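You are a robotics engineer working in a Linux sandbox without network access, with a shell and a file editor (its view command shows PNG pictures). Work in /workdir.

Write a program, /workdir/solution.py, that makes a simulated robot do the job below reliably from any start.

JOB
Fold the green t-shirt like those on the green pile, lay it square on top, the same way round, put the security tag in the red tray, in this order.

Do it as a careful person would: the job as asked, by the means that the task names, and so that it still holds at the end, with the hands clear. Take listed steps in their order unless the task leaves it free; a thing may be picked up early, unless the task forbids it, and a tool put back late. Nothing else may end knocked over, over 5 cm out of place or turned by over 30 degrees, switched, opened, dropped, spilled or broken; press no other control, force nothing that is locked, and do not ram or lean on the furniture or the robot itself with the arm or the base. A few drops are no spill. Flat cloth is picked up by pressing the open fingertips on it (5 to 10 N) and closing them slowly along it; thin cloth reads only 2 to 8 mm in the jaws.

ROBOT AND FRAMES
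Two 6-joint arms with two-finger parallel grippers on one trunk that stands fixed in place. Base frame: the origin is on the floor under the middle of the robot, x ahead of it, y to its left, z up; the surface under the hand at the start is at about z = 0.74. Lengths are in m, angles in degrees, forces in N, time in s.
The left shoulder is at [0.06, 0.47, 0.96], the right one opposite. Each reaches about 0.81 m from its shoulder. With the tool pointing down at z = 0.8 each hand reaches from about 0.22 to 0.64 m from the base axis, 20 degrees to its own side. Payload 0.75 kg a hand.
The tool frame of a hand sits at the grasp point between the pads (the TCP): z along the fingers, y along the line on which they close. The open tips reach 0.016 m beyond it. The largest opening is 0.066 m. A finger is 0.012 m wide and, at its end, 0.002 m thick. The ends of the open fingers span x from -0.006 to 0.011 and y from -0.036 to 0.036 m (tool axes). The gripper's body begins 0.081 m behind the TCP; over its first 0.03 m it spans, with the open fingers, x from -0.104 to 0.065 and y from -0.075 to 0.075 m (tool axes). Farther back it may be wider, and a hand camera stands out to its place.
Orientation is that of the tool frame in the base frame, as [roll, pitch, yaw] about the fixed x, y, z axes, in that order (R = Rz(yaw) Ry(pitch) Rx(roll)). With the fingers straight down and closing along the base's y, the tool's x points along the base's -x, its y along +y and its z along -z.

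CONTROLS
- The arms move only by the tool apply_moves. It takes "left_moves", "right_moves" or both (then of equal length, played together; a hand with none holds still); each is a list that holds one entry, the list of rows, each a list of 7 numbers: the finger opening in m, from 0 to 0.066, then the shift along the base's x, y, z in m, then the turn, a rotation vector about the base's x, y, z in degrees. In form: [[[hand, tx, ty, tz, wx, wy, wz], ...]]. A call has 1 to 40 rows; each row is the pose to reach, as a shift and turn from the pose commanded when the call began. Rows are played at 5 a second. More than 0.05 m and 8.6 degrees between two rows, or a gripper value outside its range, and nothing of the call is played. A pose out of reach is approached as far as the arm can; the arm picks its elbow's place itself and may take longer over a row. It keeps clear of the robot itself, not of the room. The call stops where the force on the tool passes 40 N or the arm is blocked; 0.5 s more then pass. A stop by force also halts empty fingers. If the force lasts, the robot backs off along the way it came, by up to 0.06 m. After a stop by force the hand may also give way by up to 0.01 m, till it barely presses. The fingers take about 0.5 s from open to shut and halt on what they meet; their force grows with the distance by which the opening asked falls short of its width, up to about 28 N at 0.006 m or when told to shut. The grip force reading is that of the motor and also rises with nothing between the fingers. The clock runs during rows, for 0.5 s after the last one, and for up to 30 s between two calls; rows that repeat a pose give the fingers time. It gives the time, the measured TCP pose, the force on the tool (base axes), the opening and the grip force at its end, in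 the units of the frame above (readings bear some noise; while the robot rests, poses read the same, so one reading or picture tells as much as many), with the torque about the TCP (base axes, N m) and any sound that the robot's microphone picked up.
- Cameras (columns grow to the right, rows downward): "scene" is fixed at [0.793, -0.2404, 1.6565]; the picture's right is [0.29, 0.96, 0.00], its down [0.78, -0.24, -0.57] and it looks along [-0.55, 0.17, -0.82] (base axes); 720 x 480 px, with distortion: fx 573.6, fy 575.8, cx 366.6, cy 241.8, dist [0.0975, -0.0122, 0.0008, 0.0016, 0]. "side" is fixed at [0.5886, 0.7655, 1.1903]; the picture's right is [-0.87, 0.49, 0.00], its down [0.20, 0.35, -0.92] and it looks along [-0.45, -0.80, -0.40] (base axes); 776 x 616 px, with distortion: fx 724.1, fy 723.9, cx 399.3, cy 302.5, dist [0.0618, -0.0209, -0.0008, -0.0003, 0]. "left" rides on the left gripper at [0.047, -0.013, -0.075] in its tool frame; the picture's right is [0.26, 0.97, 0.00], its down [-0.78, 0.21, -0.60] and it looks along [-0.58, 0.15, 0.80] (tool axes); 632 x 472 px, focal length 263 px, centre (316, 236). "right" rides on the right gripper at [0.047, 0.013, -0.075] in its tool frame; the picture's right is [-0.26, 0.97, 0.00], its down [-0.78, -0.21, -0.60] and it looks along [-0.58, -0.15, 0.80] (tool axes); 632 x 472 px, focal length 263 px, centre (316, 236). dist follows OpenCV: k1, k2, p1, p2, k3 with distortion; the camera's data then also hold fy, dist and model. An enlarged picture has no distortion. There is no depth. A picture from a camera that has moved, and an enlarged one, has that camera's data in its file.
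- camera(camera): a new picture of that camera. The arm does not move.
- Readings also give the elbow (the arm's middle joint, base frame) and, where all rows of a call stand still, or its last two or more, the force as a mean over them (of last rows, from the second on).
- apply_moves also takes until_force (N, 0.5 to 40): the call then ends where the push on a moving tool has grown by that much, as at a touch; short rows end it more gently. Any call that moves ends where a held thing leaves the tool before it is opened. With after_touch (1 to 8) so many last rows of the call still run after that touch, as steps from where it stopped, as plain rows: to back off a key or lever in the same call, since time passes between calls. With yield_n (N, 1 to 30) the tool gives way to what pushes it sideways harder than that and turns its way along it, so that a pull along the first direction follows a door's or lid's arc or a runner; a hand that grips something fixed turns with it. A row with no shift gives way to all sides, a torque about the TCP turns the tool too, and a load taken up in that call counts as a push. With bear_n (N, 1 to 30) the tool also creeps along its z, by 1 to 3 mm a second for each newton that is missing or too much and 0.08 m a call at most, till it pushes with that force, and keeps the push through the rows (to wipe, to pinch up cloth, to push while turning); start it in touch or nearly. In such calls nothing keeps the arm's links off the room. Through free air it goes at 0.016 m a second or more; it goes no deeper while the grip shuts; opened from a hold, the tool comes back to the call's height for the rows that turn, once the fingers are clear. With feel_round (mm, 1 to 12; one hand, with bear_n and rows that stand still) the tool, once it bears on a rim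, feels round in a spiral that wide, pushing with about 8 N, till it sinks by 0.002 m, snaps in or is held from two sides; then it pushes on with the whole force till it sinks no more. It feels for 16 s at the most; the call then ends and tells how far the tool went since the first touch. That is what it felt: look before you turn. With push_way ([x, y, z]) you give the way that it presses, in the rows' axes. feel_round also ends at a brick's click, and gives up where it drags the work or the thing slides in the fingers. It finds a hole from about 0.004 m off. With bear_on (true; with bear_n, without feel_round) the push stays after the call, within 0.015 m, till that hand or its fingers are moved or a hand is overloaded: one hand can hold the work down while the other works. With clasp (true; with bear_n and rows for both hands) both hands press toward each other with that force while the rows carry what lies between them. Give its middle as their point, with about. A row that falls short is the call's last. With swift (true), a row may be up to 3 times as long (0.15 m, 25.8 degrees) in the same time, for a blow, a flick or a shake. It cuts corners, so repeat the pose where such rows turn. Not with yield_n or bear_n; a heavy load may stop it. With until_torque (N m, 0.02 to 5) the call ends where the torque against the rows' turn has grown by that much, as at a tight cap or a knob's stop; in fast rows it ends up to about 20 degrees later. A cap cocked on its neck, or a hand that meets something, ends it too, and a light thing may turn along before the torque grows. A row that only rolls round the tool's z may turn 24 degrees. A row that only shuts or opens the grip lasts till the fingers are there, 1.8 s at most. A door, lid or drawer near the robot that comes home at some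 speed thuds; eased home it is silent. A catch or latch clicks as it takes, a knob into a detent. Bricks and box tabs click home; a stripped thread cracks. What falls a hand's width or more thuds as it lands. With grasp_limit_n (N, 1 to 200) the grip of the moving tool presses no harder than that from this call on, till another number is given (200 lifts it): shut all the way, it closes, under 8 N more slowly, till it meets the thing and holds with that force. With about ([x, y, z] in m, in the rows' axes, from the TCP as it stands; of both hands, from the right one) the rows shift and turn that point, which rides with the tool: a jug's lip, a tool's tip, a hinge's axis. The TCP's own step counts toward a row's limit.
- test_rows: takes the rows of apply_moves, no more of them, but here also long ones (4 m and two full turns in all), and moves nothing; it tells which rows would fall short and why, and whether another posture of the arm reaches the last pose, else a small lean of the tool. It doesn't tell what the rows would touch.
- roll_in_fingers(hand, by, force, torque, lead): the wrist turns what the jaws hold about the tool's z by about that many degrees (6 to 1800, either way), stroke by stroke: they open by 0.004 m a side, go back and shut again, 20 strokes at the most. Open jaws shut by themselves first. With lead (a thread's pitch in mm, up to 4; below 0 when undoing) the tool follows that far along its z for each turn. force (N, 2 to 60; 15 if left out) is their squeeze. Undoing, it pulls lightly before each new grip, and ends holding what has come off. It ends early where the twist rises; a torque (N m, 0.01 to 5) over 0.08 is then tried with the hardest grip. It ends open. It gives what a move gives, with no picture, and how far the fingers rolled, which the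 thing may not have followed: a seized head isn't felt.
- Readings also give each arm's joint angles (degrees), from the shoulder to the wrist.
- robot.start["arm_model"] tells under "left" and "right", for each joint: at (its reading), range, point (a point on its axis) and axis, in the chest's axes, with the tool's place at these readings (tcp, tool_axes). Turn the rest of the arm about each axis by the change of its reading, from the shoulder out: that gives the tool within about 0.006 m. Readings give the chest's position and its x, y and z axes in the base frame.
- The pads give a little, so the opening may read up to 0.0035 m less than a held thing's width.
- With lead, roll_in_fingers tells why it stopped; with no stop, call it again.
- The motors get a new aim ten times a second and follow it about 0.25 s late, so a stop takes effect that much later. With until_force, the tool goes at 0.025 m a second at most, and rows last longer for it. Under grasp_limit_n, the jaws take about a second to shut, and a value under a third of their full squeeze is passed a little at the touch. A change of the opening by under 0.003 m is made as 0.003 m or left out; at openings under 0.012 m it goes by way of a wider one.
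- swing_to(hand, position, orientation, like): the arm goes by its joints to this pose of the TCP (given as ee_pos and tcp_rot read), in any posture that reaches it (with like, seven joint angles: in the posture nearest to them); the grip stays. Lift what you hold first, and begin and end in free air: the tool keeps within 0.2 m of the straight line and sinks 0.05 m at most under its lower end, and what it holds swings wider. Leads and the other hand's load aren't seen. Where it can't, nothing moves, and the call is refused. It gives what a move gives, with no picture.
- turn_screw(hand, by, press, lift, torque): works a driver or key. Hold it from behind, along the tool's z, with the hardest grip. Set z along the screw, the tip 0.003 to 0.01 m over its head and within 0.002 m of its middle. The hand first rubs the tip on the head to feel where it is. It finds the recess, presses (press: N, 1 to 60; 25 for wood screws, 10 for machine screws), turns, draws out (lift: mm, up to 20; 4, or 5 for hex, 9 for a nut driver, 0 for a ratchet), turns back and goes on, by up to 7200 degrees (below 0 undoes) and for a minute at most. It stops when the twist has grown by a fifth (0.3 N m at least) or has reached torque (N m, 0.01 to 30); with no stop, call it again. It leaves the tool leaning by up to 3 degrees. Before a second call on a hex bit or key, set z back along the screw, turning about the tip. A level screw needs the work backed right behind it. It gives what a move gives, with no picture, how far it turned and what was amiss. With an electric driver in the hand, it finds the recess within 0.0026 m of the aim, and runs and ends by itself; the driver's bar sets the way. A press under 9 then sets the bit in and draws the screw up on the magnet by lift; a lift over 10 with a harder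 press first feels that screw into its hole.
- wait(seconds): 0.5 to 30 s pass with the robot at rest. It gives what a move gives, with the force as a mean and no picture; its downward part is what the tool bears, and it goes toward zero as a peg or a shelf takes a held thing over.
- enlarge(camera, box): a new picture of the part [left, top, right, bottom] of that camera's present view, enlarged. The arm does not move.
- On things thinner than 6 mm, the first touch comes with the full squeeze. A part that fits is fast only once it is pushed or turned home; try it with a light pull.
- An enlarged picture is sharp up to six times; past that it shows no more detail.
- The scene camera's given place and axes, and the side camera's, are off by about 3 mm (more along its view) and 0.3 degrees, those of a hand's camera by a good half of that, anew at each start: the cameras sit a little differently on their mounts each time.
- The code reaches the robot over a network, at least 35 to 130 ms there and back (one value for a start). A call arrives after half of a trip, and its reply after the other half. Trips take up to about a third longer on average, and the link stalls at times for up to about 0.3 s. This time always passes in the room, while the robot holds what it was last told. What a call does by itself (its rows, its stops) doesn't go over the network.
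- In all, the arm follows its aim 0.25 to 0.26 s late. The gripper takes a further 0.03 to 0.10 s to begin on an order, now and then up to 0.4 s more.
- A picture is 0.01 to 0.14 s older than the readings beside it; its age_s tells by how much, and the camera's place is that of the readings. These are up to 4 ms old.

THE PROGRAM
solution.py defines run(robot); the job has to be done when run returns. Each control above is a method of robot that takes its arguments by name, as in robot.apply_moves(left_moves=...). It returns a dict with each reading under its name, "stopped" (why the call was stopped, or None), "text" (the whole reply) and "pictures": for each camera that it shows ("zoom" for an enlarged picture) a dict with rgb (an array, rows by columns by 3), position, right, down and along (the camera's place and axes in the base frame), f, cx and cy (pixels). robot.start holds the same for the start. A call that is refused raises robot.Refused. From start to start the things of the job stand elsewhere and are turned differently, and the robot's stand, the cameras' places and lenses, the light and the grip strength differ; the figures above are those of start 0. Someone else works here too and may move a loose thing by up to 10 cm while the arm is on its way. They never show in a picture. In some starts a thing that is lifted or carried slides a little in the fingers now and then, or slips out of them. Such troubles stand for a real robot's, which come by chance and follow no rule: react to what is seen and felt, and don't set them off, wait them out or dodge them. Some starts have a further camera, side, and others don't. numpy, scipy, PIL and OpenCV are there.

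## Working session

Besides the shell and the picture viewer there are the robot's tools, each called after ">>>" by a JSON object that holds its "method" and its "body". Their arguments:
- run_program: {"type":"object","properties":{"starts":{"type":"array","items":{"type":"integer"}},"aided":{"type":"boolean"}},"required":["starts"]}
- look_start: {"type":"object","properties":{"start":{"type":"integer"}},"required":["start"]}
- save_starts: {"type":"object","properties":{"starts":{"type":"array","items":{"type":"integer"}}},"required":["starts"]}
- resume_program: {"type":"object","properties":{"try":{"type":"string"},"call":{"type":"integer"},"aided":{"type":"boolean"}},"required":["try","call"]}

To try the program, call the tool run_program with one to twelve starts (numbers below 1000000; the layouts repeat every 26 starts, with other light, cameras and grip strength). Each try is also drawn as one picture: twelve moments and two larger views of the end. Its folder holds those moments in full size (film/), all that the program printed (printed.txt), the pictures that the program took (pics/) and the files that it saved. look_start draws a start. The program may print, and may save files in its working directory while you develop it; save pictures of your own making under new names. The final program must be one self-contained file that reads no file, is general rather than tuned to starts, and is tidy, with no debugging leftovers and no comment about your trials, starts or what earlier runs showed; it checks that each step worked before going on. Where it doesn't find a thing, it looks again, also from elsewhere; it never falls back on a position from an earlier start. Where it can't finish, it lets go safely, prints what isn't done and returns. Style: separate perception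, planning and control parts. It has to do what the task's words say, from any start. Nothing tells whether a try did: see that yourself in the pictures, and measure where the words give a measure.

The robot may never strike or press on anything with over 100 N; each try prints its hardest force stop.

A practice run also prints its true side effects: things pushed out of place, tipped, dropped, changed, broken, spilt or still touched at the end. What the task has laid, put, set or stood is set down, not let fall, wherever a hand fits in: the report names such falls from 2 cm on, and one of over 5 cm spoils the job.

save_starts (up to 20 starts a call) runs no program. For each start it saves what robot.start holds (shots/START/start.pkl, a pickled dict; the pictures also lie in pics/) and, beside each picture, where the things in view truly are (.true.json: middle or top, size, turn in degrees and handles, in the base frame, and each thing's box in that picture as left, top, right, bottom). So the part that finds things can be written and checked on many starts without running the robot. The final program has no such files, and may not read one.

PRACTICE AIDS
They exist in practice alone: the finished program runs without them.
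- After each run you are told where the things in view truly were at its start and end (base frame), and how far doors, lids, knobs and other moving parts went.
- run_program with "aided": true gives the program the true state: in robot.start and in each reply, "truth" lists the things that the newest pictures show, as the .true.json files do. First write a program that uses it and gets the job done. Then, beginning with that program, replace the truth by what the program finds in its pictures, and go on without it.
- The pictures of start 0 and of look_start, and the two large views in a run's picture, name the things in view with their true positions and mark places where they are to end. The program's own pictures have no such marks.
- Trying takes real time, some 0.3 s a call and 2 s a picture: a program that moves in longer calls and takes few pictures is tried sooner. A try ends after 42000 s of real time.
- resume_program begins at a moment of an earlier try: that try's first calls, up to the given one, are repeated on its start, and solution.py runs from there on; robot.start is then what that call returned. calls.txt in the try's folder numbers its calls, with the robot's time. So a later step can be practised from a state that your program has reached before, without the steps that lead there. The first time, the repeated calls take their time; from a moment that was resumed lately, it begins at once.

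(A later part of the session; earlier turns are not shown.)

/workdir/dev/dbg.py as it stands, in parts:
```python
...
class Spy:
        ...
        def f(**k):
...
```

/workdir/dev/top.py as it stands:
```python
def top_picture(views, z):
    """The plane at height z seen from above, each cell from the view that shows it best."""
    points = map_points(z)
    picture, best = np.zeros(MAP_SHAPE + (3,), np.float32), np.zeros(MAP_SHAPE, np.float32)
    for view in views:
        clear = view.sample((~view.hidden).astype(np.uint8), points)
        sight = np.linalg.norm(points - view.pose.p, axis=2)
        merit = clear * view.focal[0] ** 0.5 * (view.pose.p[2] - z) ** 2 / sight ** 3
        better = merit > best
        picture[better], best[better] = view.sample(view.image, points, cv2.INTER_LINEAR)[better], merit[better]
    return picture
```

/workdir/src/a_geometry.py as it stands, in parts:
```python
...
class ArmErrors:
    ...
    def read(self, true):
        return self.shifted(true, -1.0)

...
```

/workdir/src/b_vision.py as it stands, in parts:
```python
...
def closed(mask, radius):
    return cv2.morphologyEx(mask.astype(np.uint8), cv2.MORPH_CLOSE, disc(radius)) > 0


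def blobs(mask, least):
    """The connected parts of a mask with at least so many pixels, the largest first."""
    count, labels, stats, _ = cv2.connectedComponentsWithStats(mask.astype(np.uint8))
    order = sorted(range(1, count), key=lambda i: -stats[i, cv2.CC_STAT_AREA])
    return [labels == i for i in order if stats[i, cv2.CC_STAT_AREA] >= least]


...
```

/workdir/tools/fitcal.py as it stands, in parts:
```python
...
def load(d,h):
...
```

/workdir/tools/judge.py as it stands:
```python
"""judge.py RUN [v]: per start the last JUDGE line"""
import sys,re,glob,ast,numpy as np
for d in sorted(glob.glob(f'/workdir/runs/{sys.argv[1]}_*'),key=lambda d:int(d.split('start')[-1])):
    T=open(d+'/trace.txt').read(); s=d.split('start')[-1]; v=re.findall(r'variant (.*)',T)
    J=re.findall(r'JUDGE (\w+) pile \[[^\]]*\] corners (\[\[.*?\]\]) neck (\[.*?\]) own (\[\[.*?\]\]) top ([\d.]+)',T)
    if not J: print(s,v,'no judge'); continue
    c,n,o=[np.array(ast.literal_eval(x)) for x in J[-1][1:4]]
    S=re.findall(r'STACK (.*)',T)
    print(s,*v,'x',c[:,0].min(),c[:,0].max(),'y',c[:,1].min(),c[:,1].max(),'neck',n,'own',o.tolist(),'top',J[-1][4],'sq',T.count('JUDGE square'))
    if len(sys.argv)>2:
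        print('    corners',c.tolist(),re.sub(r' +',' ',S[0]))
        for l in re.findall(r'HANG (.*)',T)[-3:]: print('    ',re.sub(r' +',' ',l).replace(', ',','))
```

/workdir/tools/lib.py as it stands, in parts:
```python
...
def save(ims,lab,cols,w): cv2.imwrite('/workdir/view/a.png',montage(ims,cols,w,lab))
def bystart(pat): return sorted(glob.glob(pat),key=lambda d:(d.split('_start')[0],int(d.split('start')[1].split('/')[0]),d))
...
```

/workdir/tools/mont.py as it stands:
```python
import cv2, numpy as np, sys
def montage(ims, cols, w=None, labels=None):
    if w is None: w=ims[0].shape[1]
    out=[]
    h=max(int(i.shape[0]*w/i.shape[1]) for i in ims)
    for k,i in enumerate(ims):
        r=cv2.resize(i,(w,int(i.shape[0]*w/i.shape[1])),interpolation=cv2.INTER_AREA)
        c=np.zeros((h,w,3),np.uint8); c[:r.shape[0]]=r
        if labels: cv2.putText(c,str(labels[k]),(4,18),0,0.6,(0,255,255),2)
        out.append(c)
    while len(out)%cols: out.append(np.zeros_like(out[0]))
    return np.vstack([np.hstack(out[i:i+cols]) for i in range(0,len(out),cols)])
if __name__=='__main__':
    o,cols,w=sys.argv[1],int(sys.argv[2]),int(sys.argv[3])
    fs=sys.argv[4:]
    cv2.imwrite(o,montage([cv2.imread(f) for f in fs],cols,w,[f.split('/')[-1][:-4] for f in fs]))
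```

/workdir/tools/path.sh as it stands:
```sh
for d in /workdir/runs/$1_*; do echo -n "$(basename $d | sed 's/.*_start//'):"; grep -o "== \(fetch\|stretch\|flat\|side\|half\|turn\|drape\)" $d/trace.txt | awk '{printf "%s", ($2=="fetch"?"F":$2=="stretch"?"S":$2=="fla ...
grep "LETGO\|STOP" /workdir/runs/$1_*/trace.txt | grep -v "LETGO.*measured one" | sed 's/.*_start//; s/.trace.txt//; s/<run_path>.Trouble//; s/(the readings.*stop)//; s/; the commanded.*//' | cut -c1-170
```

```bash
cd /workdir; python3 tools/corn.py 033; python3 tools/judge.py 033; grep -c "pinched False" runs/033_*/trace.txt | sed 's/runs.033_start//;s/.trace.txt//' | tr '\n' ' '; grep -h LETGO runs/033_*/trace.txt; python3 tools/onpile.py 033 ends 300
```

```text
312 strip -413,-38 -405,4 pack 219,180 -57,11 -70,-13 hands 151,65,215 155,-70,216 hang 124,21,63 148,-38,59 n 153,32,11 laid 46,48 45,-41 n [96, 39]
313 strip -393,-31 -380,-3 pack 230,193 -53,-1 -46,-12 hands 154,72,221 156,-74,234 hang 160,31,52 137,-32,89 n 182,-20,11 laid 48,68 -1,-36 n [109, -5]
314 strip -399,-8 -403,28 pack 219,189 -73,20 -71,-53 hands 151,72,215 157,-75,215 hang 136,6,63 134,-69,77 n 170,-16,15 laid 51,43 43,-62 n [114, -3]
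315 strip -432,-25 -417,18 pack 221,175 -85,6 -91,-25 hands 151,68,215 157,-70,219 hang 128,31,41 145,-41,42 n 169,-8,12 laid 59,59 60,-49 n [101, -8]
316 strip -388,-24 -397,34 pack 223,191 -54,55 -75,-18 hands 151,72,220 154,-68,212 hang 126,38,65 141,-50,53 n 172,10,8 laid 43,58 59,-69 n [119, -3]
317 strip -418,-27 -414,2 pack 219,183 -80,19 -74,-9 hands 152,72,217 156,-69,217 hang 139,20,48 141,-48,47 n 171,4,11 laid 59,33 60,-66 n [107, -5]
318 strip -404,1 -404,33 pack 215,179 -75,-4 -80,-20 hands 150,68,212 156,-71,213 hang 135,30,48 127,-49,37 n 176,-1,-1 laid 40,72 52,-60 n [108, 6]
319 strip -405,-10 -412,10 pack 218,188 -62,9 -63,-51 hands 152,75,211 156,-74,218 hang 146,26,39 165,-45,35 n 182,-20,1 laid 61,61 74,-47 n [114, -23]
320 strip -416,-34 -401,14 pack 222,181 -67,14 -60,-17 hands 154,69,225 155,-74,216 hang 133,28,52 137,-48,65 n 170,13,10 laid 55,52 35,-77 n [111, 16]
321 strip -398,-5 -419,16 pack 217,185 -75,9 -99,-24 hands 152,74,212 154,-71,209 hang 126,24,54 132,-69,30 n 174,-5,4 laid 62,42 70,-96 n [113, -12]
323 strip -428,-20 -401,11 pack 217,189 -85,7 -60,-10 hands 150,72,210 155,-73,220 hang 137,29,28 149,-52,57 n 170,1,4 laid 82,63 49,-38 n [113, 14]
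324 strip -407,-5 -403,30 pack 223,178 -69,4 -65,-18 hands 154,69,214 157,-74,224 hang 142,19,57 136,-62,53 n 168,-21,17 laid 32,55 40,-83 n [98, -16]
312 x -123 109 y -103 78 neck [95 16] own [[42, 48], [42, -52], [2, -6], [13, 33]] top 0.847 sq 1
313 x -127 100 y -111 104 neck [109  -5] own [[48, 68], [-1, -36], [43, 8], [34, 40]] top 0.848 sq 0
314 x -113 111 y -92 89 neck [114  -3] own [[51, 43], [43, -62], [44, -63], [11, 44]] top 0.838 sq 0
315 x -113 102 y -98 97 neck [101  -8] own [[59, 59], [60, -49], [17, 25], [14, 68]] top 0.841 sq 0
316 x -103 115 y -102 93 neck [119  -3] own [[43, 58], [59, -69], [33, 5], [55, 65]] top 0.842 sq 0
317 x -110 108 y -102 91 neck [107  -5] own [[59, 33], [60, -66], [25, 33], [52, 7]] top 0.844 sq 0
318 x -108 97 y -94 114 neck [108   6] own [[40, 72], [52, -60], [32, 34], [31, 114]] top 0.851 sq 0
319 x -99 109 y -101 93 neck [118 -14] own [[64, 66], [77, -41], [43, 39], [67, 95]] top 0.837 sq 1
320 x -115 109 y -94 90 neck [108   4] own [[58, 45], [33, -82], [50, -16], [28, 21]] top 0.84 sq 1
321 x -102 116 y -109 90 neck [113 -12] own [[62, 42], [70, -96], [37, 31], [47, 67]] top 0.847 sq 0
323 x -116 106 y -85 102 neck [113  14] own [[82, 63], [49, -38], [2, -13], [42, 29]] top 0.837 sq 0
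324 x -126 103 y -103 98 neck [ 98 -16] own [[32, 55], [40, -83], [21, 13], [20, 52]] top 0.857 sq 0
312:0 313:0 314:0 315:1 316:0 317:1 318:0 319:0 320:0 321:0 323:0 324:1 
```

View /workdir/view/a.png

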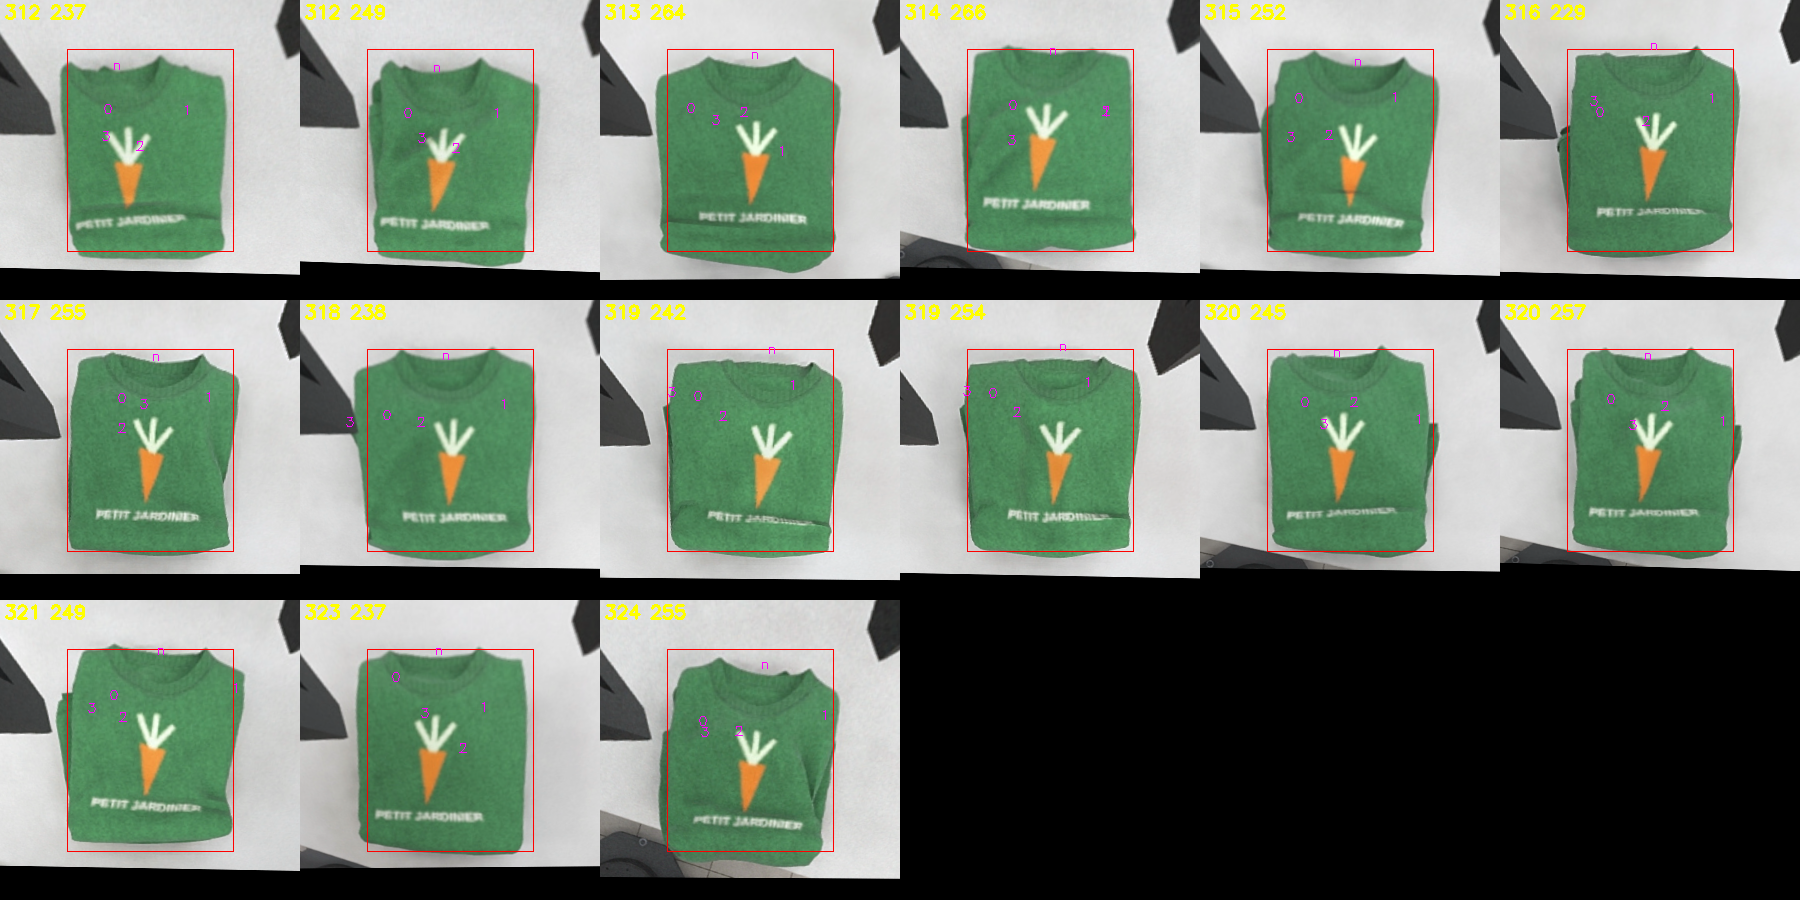

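```bash
cd /workdir && cp -r src old/src033 && cat tools/sides.py; python3 tools/sides.py 033 440
```

```text
"""sides.py RUN w k: oblique views of the finished stack"""
import sys; exec(open('/workdir/tools/lib.py').read())
w=int(sys.argv[2]); ims=[];lab=[]
for d in sum([bystart(f'/workdir/runs/{r}'+('' if 'start' in r else '_*')) for r in sys.argv[1].split(',')],[]):
    opts=[]
    for f in sorted(glob.glob(d+'/pics/*t.png'))[-22:]:
        n=int(f.split('/')[-1][:3]); v=load_pics(d,n,n)[0]; B=blobs(closed(v.classes==GREEN,2),1200)
        if not B or B[0][:3].any() or B[0][:,:3].any() or B[0][:,-3:].any(): continue
        px_=np.argwhere(B[0]); c=px_.mean(0); ray=unit(v.rays(c[::-1].copy())[0]); ring=grown(B[0],10)&~grown(B[0],6)
        opts.append((abs(ray[2])+2*(v.image.max(2)[ring]<0.35).mean(),ray[1],f,px_,n))
    for sgn in (1,-1):
        o=[x for x in opts if x[1]*sgn>0.1]
        if not o: ims.append(np.zeros((w,w,3),np.uint8)); lab.append(''); continue
        _,_,f,px_,n=min(o,key=lambda x:x[0]); c=((px_.min(0)+px_.max(0))//2); r=int(np.ptp(px_,axis=0).max()*0.6); im=cv2.copyMakeBorder(cv2.imread(f),r,r,r,r,0)[c[0]:c[0]+2*r,c[1]:c[1]+2*r]
        ims.append((255*(cv2.resize(im,(w,w),interpolation=cv2.INTER_CUBIC)[::-1,::-1]/255.)**0.7).astype(np.uint8)); lab.append(d.split('start')[-1]+' '+str(n))
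save(ims,lab,min(len(ims),1800//w),w)
```

View /workdir/view/a.png

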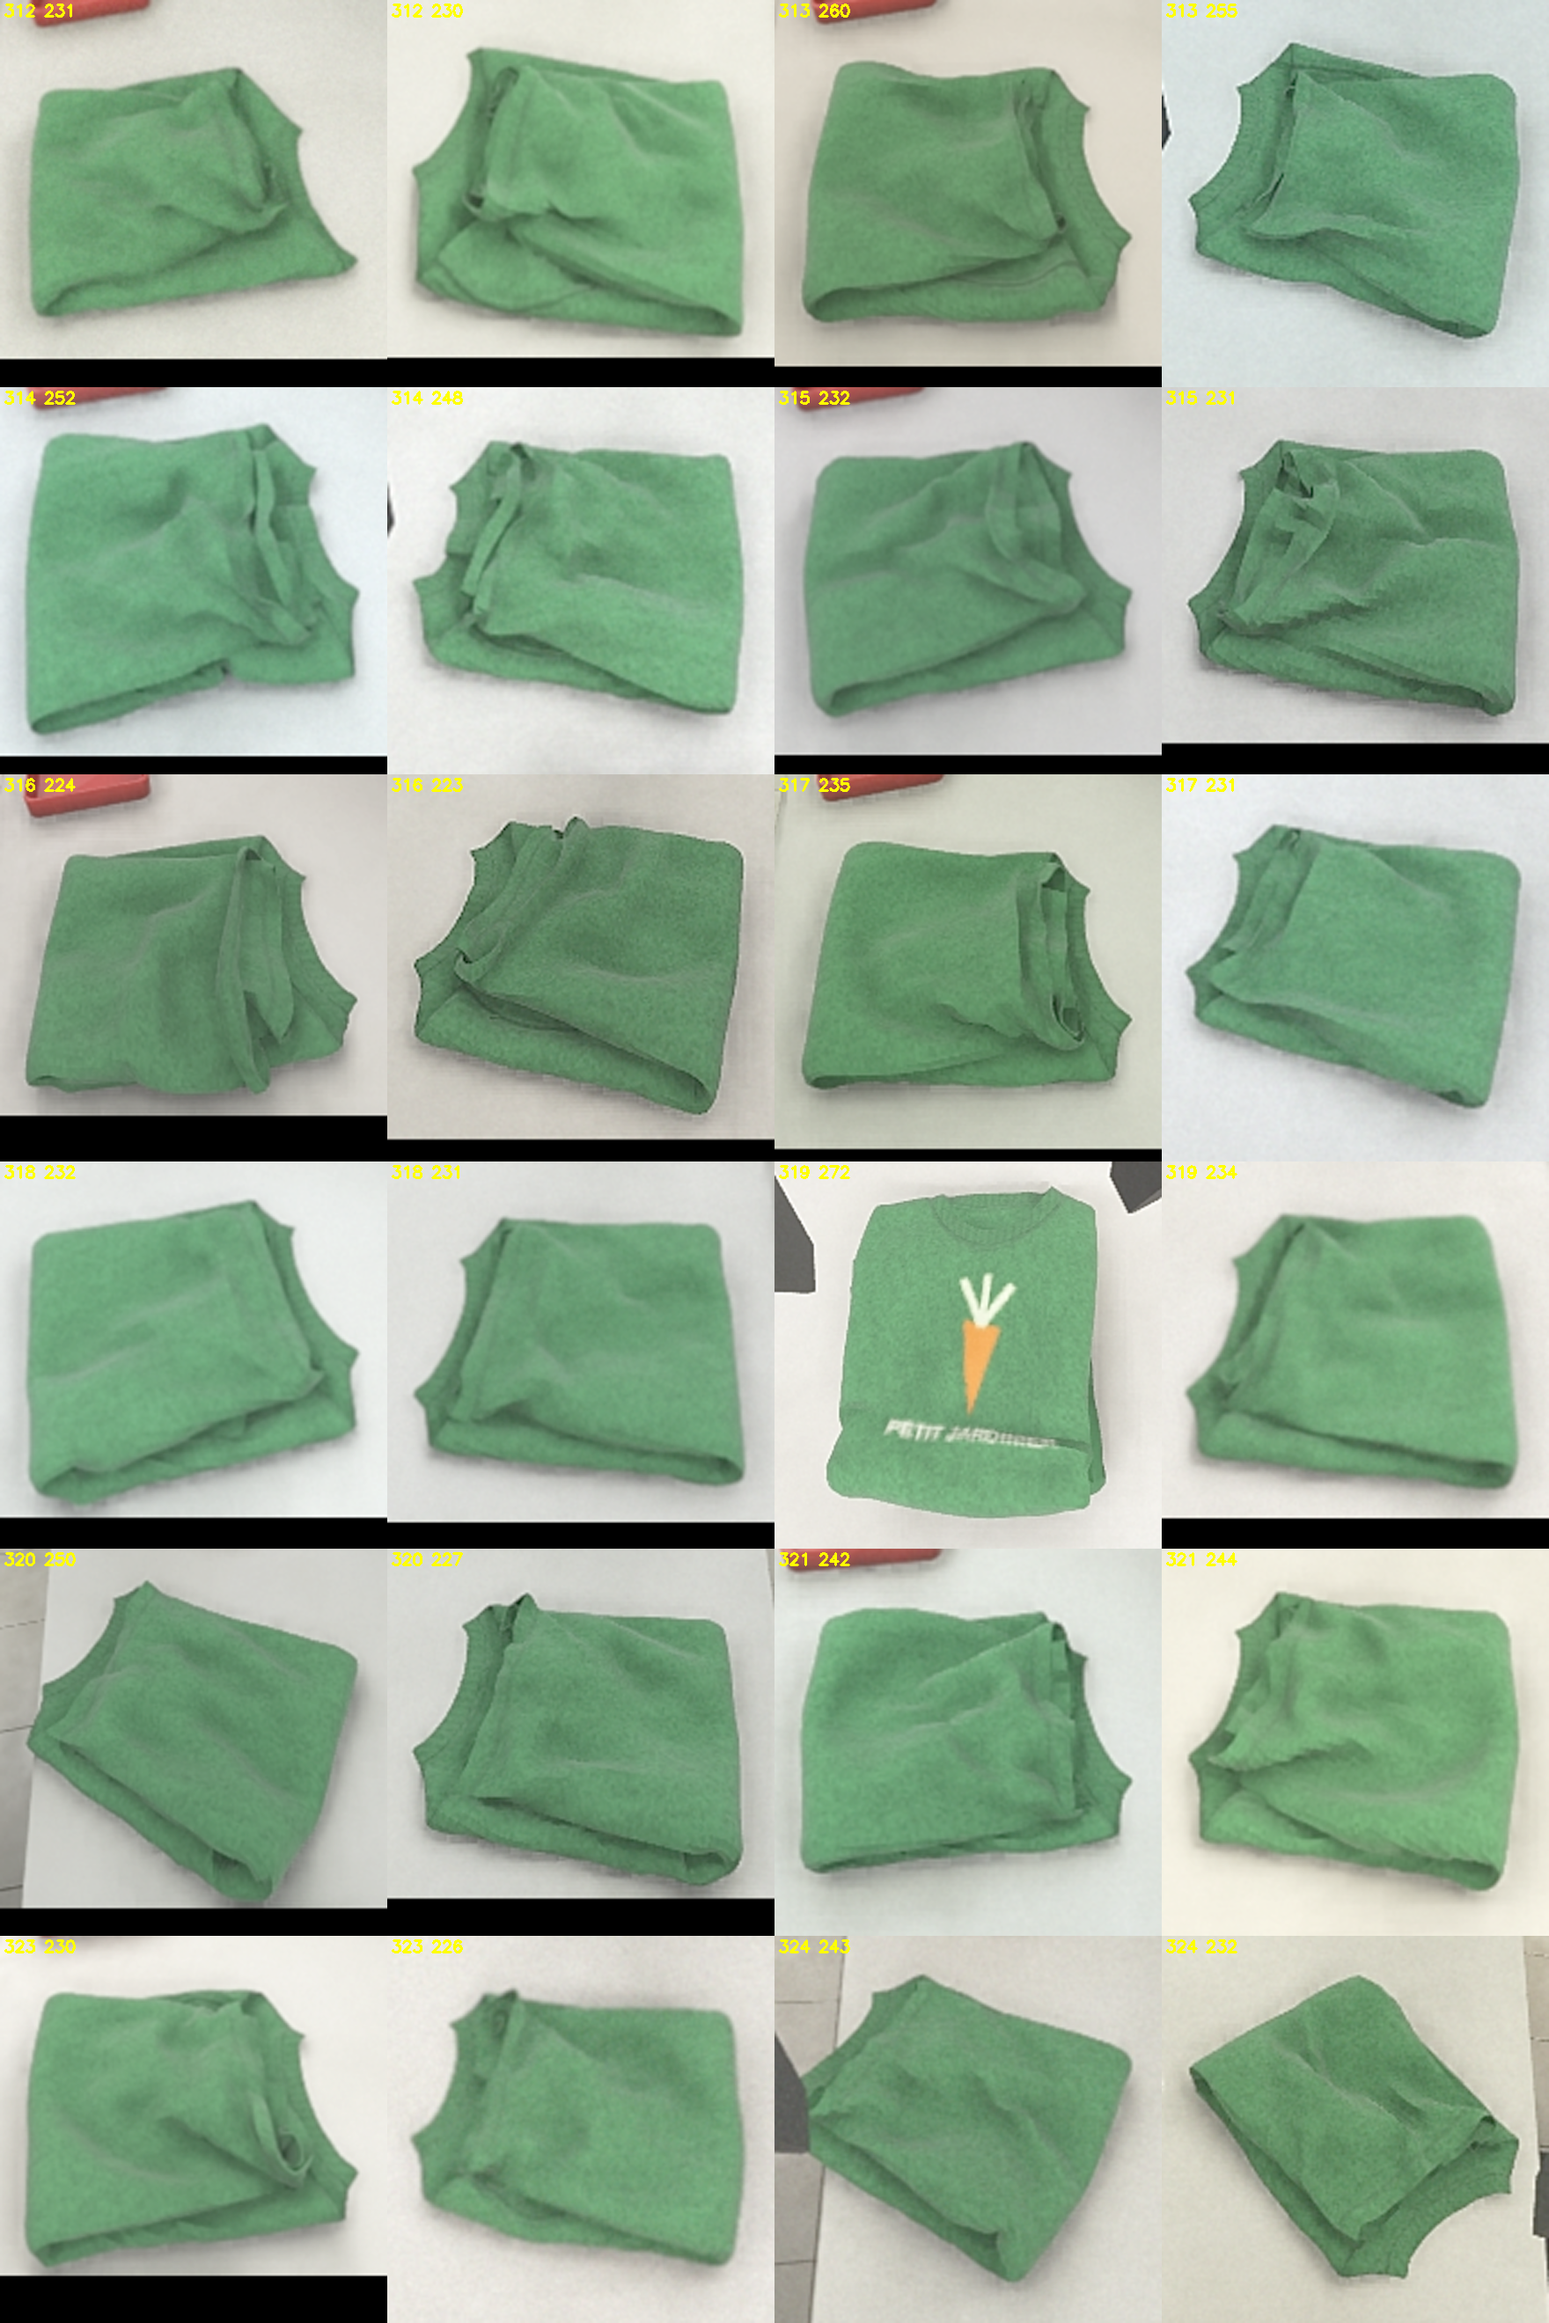

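```bash
cd /workdir && ls runs/033_start319/film runs/033_start313/film; ls runs/033_start319/pics | tail -12; grep -n "carried\|pinch" runs/033_start319/trace.txt | tail -5 | cut -c1-330; tail -22 runs/033_start313/calls.txt | cut -c1-100
```

```text
runs/033_start313/film:
00_0s.png
01_23s.png
02_54s.png
03_76s.png
04_102s.png
05_129s.png
06_166s.png
07_202s.png
08_257s.png
09_321s.png
10_379s.png
11_441s.png

runs/033_start319/film:
00_0s.png
01_16s.png
02_53s.png
03_71s.png
04_94s.png
05_118s.png
06_153s.png
07_190s.png
08_240s.png
09_282s.png
10_355s.png
11_405s.png
274_right.json
274_right.png
276_right.json
276_right.png
283_right.json
283_right.png
285_right.json
285_right.png
287_right.json
287_right.png
289_right.json
289_right.png
102:[186 288s 1320r] carried l[0.643 0.064 0.762] w3.2/14 Fz4.5 r[ 0.642 -0.048  0.76 ] w2.9/12 Fz4.2 
131:[225 353s 1629r] pinch left [0.504 0.158 0.74 ] -122 25 right [0.43  0.035 0.74 ] 58 25
132:[228 363s 1763r] pinched True l[0.505 0.156 0.753] w6.8/11 Fz8.7 r[0.432 0.041 0.753] w7.9/11 Fz9.6 
135:[229 370s 1851r] carried l[ 0.541 -0.11   1.013] w4.7/20 Fz-1.4 r[ 0.585 -0.252  1.02 ] w7.2/10 Fz-5.2 
138:[233 376s 1932r] carried l[ 0.317 -0.173  0.83 ] w4.7/20 Fz3.6 r[ 0.349 -0.311  0.835] w7.2/9 Fz2.9 
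244 394.8 s camera
245 399.5 s apply_moves
246 399.5 s camera
247 399.6 s camera
248 400.8 s apply_moves
249 401.9 s apply_moves
250 409.5 s apply_moves
251 416.3 s apply_moves
252 416.4 s camera
253 417.4 s apply_moves
254 418.4 s apply_moves
255 422.4 s apply_moves
256 428.8 s apply_moves
257 432.5 s apply_moves
258 432.6 s camera
259 434.4 s apply_moves
260 434.5 s camera
261 436.4 s apply_moves
262 436.5 s camera
263 438.3 s apply_moves
264 438.4 s camera
265 440.9 s apply_moves
```

```bash
cd /workdir && cat > tools/lastfilm.py <<'EOF'
"""lastfilm.py RUN w: the stack in the last film frame"""
import sys; exec(open('/workdir/tools/lib.py').read())
w=int(sys.argv[2]); ims=[];lab=[]
for d in sum([bystart(f'/workdir/runs/{r}'+('' if 'start' in r else '_*')) for r in sys.argv[1].split(',')],[]):
    im=cv2.imread(sorted(glob.glob(d+'/film/*.png'))[-1]); f=im.astype(float)
    g=(f[...,1]>1.25*f[...,2])&(f[...,1]>1.15*f[...,0])&(f[...,1]>40); B=blobs(closed(g,2),200)[0]; p=np.argwhere(B)
    c=(p.min(0)+p.max(0))//2; r=int(np.ptp(p,axis=0).max()*0.6); cut=cv2.copyMakeBorder(im,r,r,r,r,0)[c[0]:c[0]+2*r,c[1]:c[1]+2*r]
    ims.append(cv2.resize(cut,(w,w),interpolation=cv2.INTER_CUBIC)); lab.append(d.split('start')[-1])
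print(im.shape,r)
save(ims,lab,min(len(ims),1800//w),w)
EOF
python3 tools/lastfilm.py 033 300
```

```text
(400, 640, 3) 70
```

View /workdir/view/a.png

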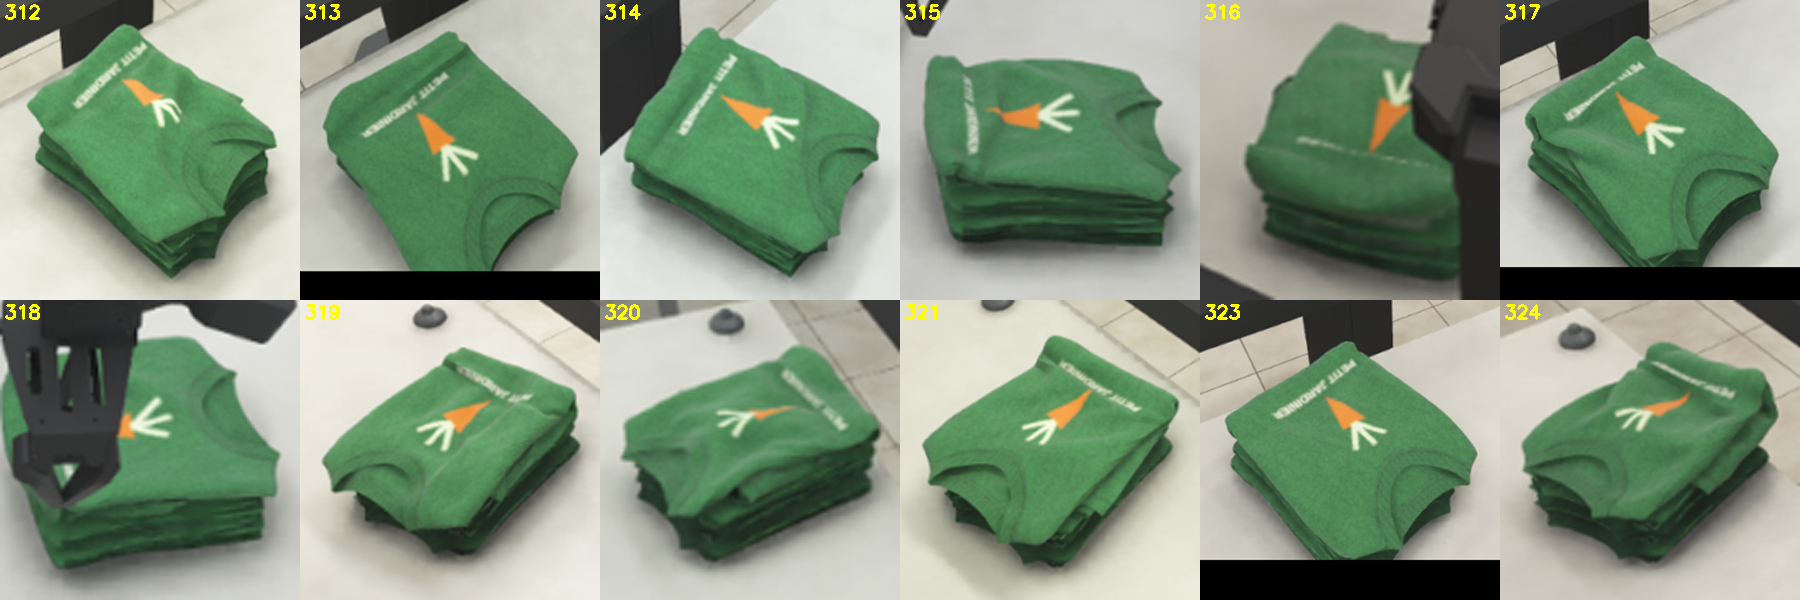

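```bash
cd /workdir && ls dev; wc -c dev/res*.py; cat dev/res*.py | head -50; grep -n "release(-" old/src029/e_job.py; grep -n -A5 "def lay(self" old/src029/c_plan.py; ls runs/033_start{319,324,313}/*.st; grep -n "^WRIST\|^TIP\|^SHOULDER" src/a_geometry.py; sed -n '/^def tool/,/^$/p' src/a_geometry.py
```

```text
base0.py
dbg.py
e6.py
e7.py
e8.py
force.py
hooks.py
resume.py
state.py
t1.py
t2.py
top.py
v21.py
v22.py
x1.py
1159 dev/resume.py
def revive(robot):
    robot.start=dict(robot.start); r=robot.wait(seconds=0.5)
    key=min(STATES,key=lambda k:sum(distance(STATES[k]['state'][h+'_ee_pos'],r[h+'_ee_pos']) for h in HANDS)); d=STATES[key]
    robot.start=dict(r,pictures={'scene':0})
    J=Job(robot); J.__dict__.update(d['job']); J.calibration.mounts=d['mounts']
    for h in HANDS:
        J.calibration.arms[h]=ArmErrors(h,d['arms'][h]); J.arms.aim[h]=Pose(*d['aim'][h]); J.eyes.fingers[h]=np.unpackbits(d['fingers'][h])[:472*632].reshape(472,632)>0
    J.arms.grip=d['grip']; J.hands.yaw=d['yaw']; J.table=Table(*d['edges'])
    J.cloth=Cloth(np.unpackbits(d['mask'])[:MAP_SHAPE[0]*MAP_SHAPE[1]].reshape(MAP_SHAPE)>0,False)
    trace('resumed',key,'place',J.table.spread,'pile',J.pile); return J,d['args']
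def snap(J):
    for n in ('scene','side'):
        try: J.eyes.robot.camera(camera=n)
        except Exception: pass
def run(robot):
    robot=spy(robot)
    try:
        J,args=revive(robot)
        try: experiment(J,*args)
        except Trouble as t: J.hands.let_go(); print('Not done',t)
    except Exception: trace(traceback.format_exc()); print(traceback.format_exc()[-300:])
416:        self.hands.release(-0.012 * direction(self.pile[2]), 0.03)
487:    def lay(self, pile):
488-        touch, end = PILE_TOP + self.length - 0.015, 0.018 - self.length / 2
489-        return self.holds([(pile, *stage) for stage in (
490-            (0.1, touch, 90), (0.045, touch - 0.03, 110), (-0.03, PILE_TOP + 0.105, 125),
491-            (end + 0.012, PILE_TOP + 0.04, 160), (end, PILE_TOP + 0.012, 180))])
492-
runs/033_start313/s119_fold_sides.st
runs/033_start313/s202_fold_half.st
runs/033_start313/s216_turn_round.st
runs/033_start313/s236_lay_on_pile.st
runs/033_start313/s264_square_up.st
runs/033_start319/s109_fold_sides.st
runs/033_start319/s179_fold_half.st
runs/033_start319/s194_turn_round.st
runs/033_start319/s214_lay_on_pile.st
runs/033_start319/s242_square_up.st
runs/033_start324/s096_fold_sides.st
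runs/033_start324/s169_fold_half.st
runs/033_start324/s184_turn_round.st
runs/033_start324/s214_lay_on_pile.st
runs/033_start324/s255_square_up.st
18:SHOULDER = {hand: np.array([0.06, 0.47 * SIDE[hand], 0.96]) for hand in HANDS}
24:TIP = 0.016                 # the fingertips reach this far beyond the TCP
def tool(yaw, lean=0.0, lean_to=None):
    """Fingers down, closing across the heading yaw, then leaning to point toward lean_to."""
    axis = at(-across(direction(yaw if lean_to is None else lean_to)), 0.0)
    return turn_matrix(axis * lean) @ rot_z(yaw) @ FINGERS_DOWN
```

```bash
cd /workdir && ls tools; grep -l STATES tools/*; cat $(grep -l STATES tools/*) | head -20; cat dev/e8.py | head -30; sed -n '213,242p' runs/033_start319/calls.txt | tr '\n' ';' | sed 's/apply_moves/m/g;s/camera/c/g'; grep -n "carried\|pinch" runs/033_start{324,313}/trace.txt | grep -B3 -A1 " 1\.0[0-3]" | tail -12| cut -c1-160; cat dev/dbg.py | head -40
```

```text
build.py
camerr.py
corn.py
ed.py
ends.py
expo.py
first.py
fitcal.py
half.py
hang.py
hempinch.py
hemview.py
hemw.py
judge.py
lastfilm.py
lay.py
layouts.pkl
laystat.py
lib.py
mock.py
mont.py
onpile.py
path.sh
plain.py
pushes.py
pushsim.py
res.py
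res_show.py
seq.py
show.py
sides.py
sleeves.py
spreads.py
story.py
tagways.py
twist.py
twofold.py
tools/res.py
"""res.py state.st [state.st ...] -> dev/state.py (embedded job states for resume_program)"""
import sys,base64,zlib,pickle
S={f:pickle.load(open(f,'rb')) for f in sys.argv[1:]}
open('/workdir/dev/state.py','w').write('import base64,zlib\nSTATES=pickle.loads(zlib.decompress(base64.b64decode(%r)))\n'%base64.b64encode(zlib.compress(pickle.dumps(S))))
def do(J):
    A=J.arms; H=J.hands
    for x,y,z in ((0.45,0.0,0.93),):
      for name,(yl,ll),(yr,lr) in (('out00',(-90,0),(90,0)),('out15',(-90,15),(90,15)),('out0_30',(-90,0),(90,30)),('out0_45',(-90,0),(90,45)),('out30',(-90,30),(90,30)),('in00',(90,0),(-90,0)),('in15',(90,15),(-90,15)),('Lin',(90,0),(90,30)),('fwd',(0,0),(0,0))):
        P=lambda s:{h:carrying(h,np.array([x,y+SIDE[h]*s/2,z]),yw,ln,-90*SIDE[h]) for h,yw,ln in (('left',yl,ll),('right',yr,lr))}
        A.move({h:[to(carrying(h,np.array([x-0.05,0.22*SIDE[h],z]),heading(h,(x,0))))] for h in HANDS})
        A.move({h:[to(p)] for h,p in P(0.30).items()})
        st=A.move({h:[to(p,None,0.05)] for h,p in P(0.06).items()})
        trace(name,'span',round(distance(A.tip('left'),A.tip('right')),3),st,'F',A.state['left_wrist_force'],'|',A.state['text'][:230].replace('\n',' '))
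        A.move({h:[to(p)] for h,p in P(0.30).items()})
Job.do=do
213 332.6 s c;214 332.8 s c;215 337.0 s m;216 338.4 s m;217 343.0 s m;218 344.4 s m;219 346.6 s m;220 346.7 s c;221 348.6 s m;222 348.6 s c;223 353.0 s m;224 353.1 s c;225 353.2 s c;226 354.2 s m;227 355.2 s m;228 362.8 s m;229 369.8 s m;230 369.9 s c;231 370.9 s m;232 371.9 s m;233 375.9 s m;234 377.7 s m;235 381.5 s m;236 381.6 s c;237 383.5 s m;238 383.6 s c;239 385.5 s m;240 385.6 s c;241 387.4 s m;242 387.5 s c;runs/033_start324/trace.txt:143:[229 347s 1642r] pinched False l[0.523 0.155 0.835] w43.7/0 Fz-4.8 r[0.439 0.043 0.831] w43.7/0 Fz-4.7 
runs/033_start324/trace.txt:148:[238 355s 1649r] pinch left [0.52  0.154 0.74 ] -127 25 right [0.438 0.039 0.74 ] 53 25
runs/033_start324/trace.txt:149:[241 360s 1712r] pinched True l[0.521 0.155 0.747] w6.2/15 Fz8.5 r[0.439 0.043 0.747] w4.7/24 Fz8.3 
runs/033_start324/trace.txt:152:[242 368s 1815r] carried l[ 0.556 -0.1    1.016] w5.1/24 Fz-1.2 r[ 0.603 -0.235  1.026] w4.3/24 Fz-5.9 
runs/033_start324/trace.txt:155:[246 374s 1904r] carried l[ 0.328 -0.166  0.844] w5.1/24 Fz4.6 r[ 0.365 -0.303  0.828] w4.3/24 Fz3.4 
--
runs/033_start313/trace.txt:114:[209 335s 1621r] carried l[0.648 0.049 0.76 ] w2.6/30 Fz5.7 r[ 0.635 -0.059  0.76 ] w2.3/30 Fz3.9 
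runs/033_start313/trace.txt:143:[247 400s 1908r] pinch left [0.493 0.138 0.74 ] -131 25 right [0.406 0.022 0.74 ] 49 25
runs/033_start313/trace.txt:144:[250 410s 2048r] pinched True l[0.493 0.137 0.752] w7.3/16 Fz8.3 r[0.404 0.028 0.753] w4.9/30 Fz8.2 
runs/033_start313/trace.txt:147:[251 416s 2124r] carried l[ 0.549 -0.065  1.023] w6.0/12 Fz-1.5 r[ 0.579 -0.208  1.036] w4.4/30 Fz-6.5 
runs/033_start313/trace.txt:150:[255 422s 2183r] carried l[ 0.313 -0.107  0.841] w5.2/30 Fz3.2 r[ 0.332 -0.256  0.833] w4.4/30 Fz4.3 
import pickle, time, re
np.set_printoptions(precision=3, suppress=True, linewidth=200)
class Spy:
    def __init__(s,robot):
        s.r=robot; s.start=robot.start; s.Refused=robot.Refused; s.n=0; s.truth=robot.start.get('truth'); s.t0=time.time(); s.time=robot.start.get('time_s',0)
    def __getattr__(s,name):
        def f(**k):
            r=getattr(s.r,name)(**k); s.n+=1
            if r.get('truth'): s.truth=r['truth']
            s.time=r.get('time_s',s.time); s.last=r
            if name=='apply_moves' and not r.get('stopped'):
                for l in r['text'].split('\n'):
                    if any(w in l for w in ('short','reach','ended')):
                        by=[float(x) for x in re.findall(r'short by ([\d.]+) m',l)]
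                        i=max(l.find('out of reach'),l.find('ended'),l.find('short')-60,0)
                        if not by or max(by)>0.02 or 'stretched' not in l: trace('NOTE',l[i:i+170])
            if r.get('stopped'): trace('STOP',name,r['stopped'])
            return r
        return f
    def shirt(s):
        for t in s.truth or []:
            if t['name']=='green t-shirt': s._s=t
        return getattr(s,'_s',None)
SPY=None
def trace(*a):
    with open('trace.txt','a') as f: print(f'[{SPY.n} {SPY.time:.0f}s {time.time()-SPY.t0:.0f}r]',*a,file=f)
def spy(robot):
    global SPY; SPY=Spy(robot); return SPY
def state(tag,arms):
    t=SPY.shirt()
    trace(tag,*[f"{h[0]}{arms.tip(h)} w{arms.width(h)*1000:.1f}/{arms.state[h+'_gripper_force']:.0f} Fz{arms.state[h+'_wrist_force'][2]}" for h in HANDS],
      *(['\n      own',*t['own_corners'],'neck',t['neck'],'open',t['lies_open'],'top',t['top_z']] if t else []))
def bgr(img): return np.clip(img[:,:,::-1]*225,0,255).astype(np.uint8)
def upright(m): return np.ascontiguousarray(m[::-1,::-1])
def px(p): c=cells_of(p); return (int(round(MAP_SHAPE[1]-1-c[1])),int(round(MAP_SHAPE[0]-1-c[0])))
NSHOT=[0]
def shot(tag,views,marks=(),lines=(),z=TABLE_Z+0.005):
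    im=upright(bgr(top_picture([v for v in views if v.name in HANDS] or views,z))).copy(); t=SPY.shirt()
    if t:
        for i,c in enumerate(t['own_corners']+[t['neck']]): cv2.putText(im,'0123n'[i],np.array(px(c[:2]))+[-4,4],0,0.4,(255,0,255),1)
```

```bash
cd /workdir && for s in 312 313 314 315 316 317 318 319 320 321 323 324; do echo -n "$s: "; f=$(ls runs/033_start$s/pics/*side.json 2>/dev/null | head -1); [ -n "$f" ] && python3 -c "import json;print(json.load(open('$f'))['position'])" || echo none; done; sed -n '/^class View/,/^def map_points/p' src/b_vision.py | grep -n "def "; grep "carried" runs/033_start3*/trace.txt | grep " 0\.8[1-5][0-9 ]\] w.* 0\.8[1-5]" | cut -c15-18,30-160
```

```text
312: [0.78, 0.6417, 1.2403]
313: [0.7081, 0.7582, 1.167]
314: [-0.133, -1.1005, 1.4087]
315: [0.6619, 0.5855, 1.051]
316: [-0.0391, -1.016, 1.1345]
317: [0.6579, 0.9362, 1.3856]
318: [0.5677, 0.9185, 1.2416]
319: [0.4056, 1.1537, 1.1927]
320: [0.6829, -0.7994, 1.2728]
321: [0.1666, 0.6635, 1.1599]
323: [0.6565, 0.7052, 1.0769]
324: [0.7325, 1.2232, 1.2643]
4:    def __init__(self, name, picture, read=None):
17:    def white(self, rgb):
29:    def hide(self, mask):
33:    def covered_by(self, solids):
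43:    def project(self, points, pose, widest=np.inf):
53:    def rays(self, pixels):
58:    def on_plane(self, pixels, z):
62:    def sample(self, layer, points, mode=cv2.INTER_NEAREST):
67:def map_points(z):
312/228 374s 2049r] carried l[ 0.311 -0.162  0.841] w4.9/34 Fz3.7 r[ 0.348 -0.296  0.826] w5.2/33 Fz4.4 
313/255 422s 2183r] carried l[ 0.313 -0.107  0.841] w5.2/30 Fz3.2 r[ 0.332 -0.256  0.833] w4.4/30 Fz4.3 
314/257 424s 2172r] carried l[ 0.314 -0.12   0.84 ] w6.7/15 Fz2.1 r[ 0.349 -0.264  0.825] w7.0/18 Fz4.2 
315/243 399s 2086r] carried l[ 0.317 -0.15   0.842] w6.2/16 Fz3.6 r[ 0.35  -0.285  0.833] w6.4/16 Fz2.7 
316/220 376s 2067r] carried l[ 0.315 -0.142  0.826] w7.0/15 Fz3.3 r[ 0.356 -0.283  0.824] w5.3/33 Fz4.8 
317/246 389s 1935r] carried l[ 0.313 -0.109  0.843] w4.6/32 Fz2.0 r[ 0.347 -0.252  0.832] w5.7/33 Fz4.5 
318/229 369s 1899r] carried l[ 0.317 -0.112  0.843] w5.1/31 Fz4.0 r[ 0.344 -0.252  0.837] w6.5/14 Fz3.3 
319/233 376s 1932r] carried l[ 0.317 -0.173  0.83 ] w4.7/20 Fz3.6 r[ 0.349 -0.311  0.835] w7.2/9 Fz2.9 
320/236 384s 2122r] carried l[ 0.313 -0.113  0.832] w6.5/13 Fz3.7 r[ 0.346 -0.252  0.832] w5.4/33 Fz2.7 
321/240 395s 1984r] carried l[ 0.317 -0.122  0.827] w7.0/12 Fz3.3 r[ 0.352 -0.261  0.829] w7.2/8 Fz4.1 
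323/228 353s 1842r] carried l[ 0.337 -0.13   0.836] w7.5/11 Fz2.5 r[ 0.372 -0.27   0.832] w7.0/12 Fz2.4 
324/246 374s 1904r] carried l[ 0.328 -0.166  0.844] w5.1/24 Fz4.6 r[ 0.365 -0.303  0.828] w4.3/24 Fz3.4 
```

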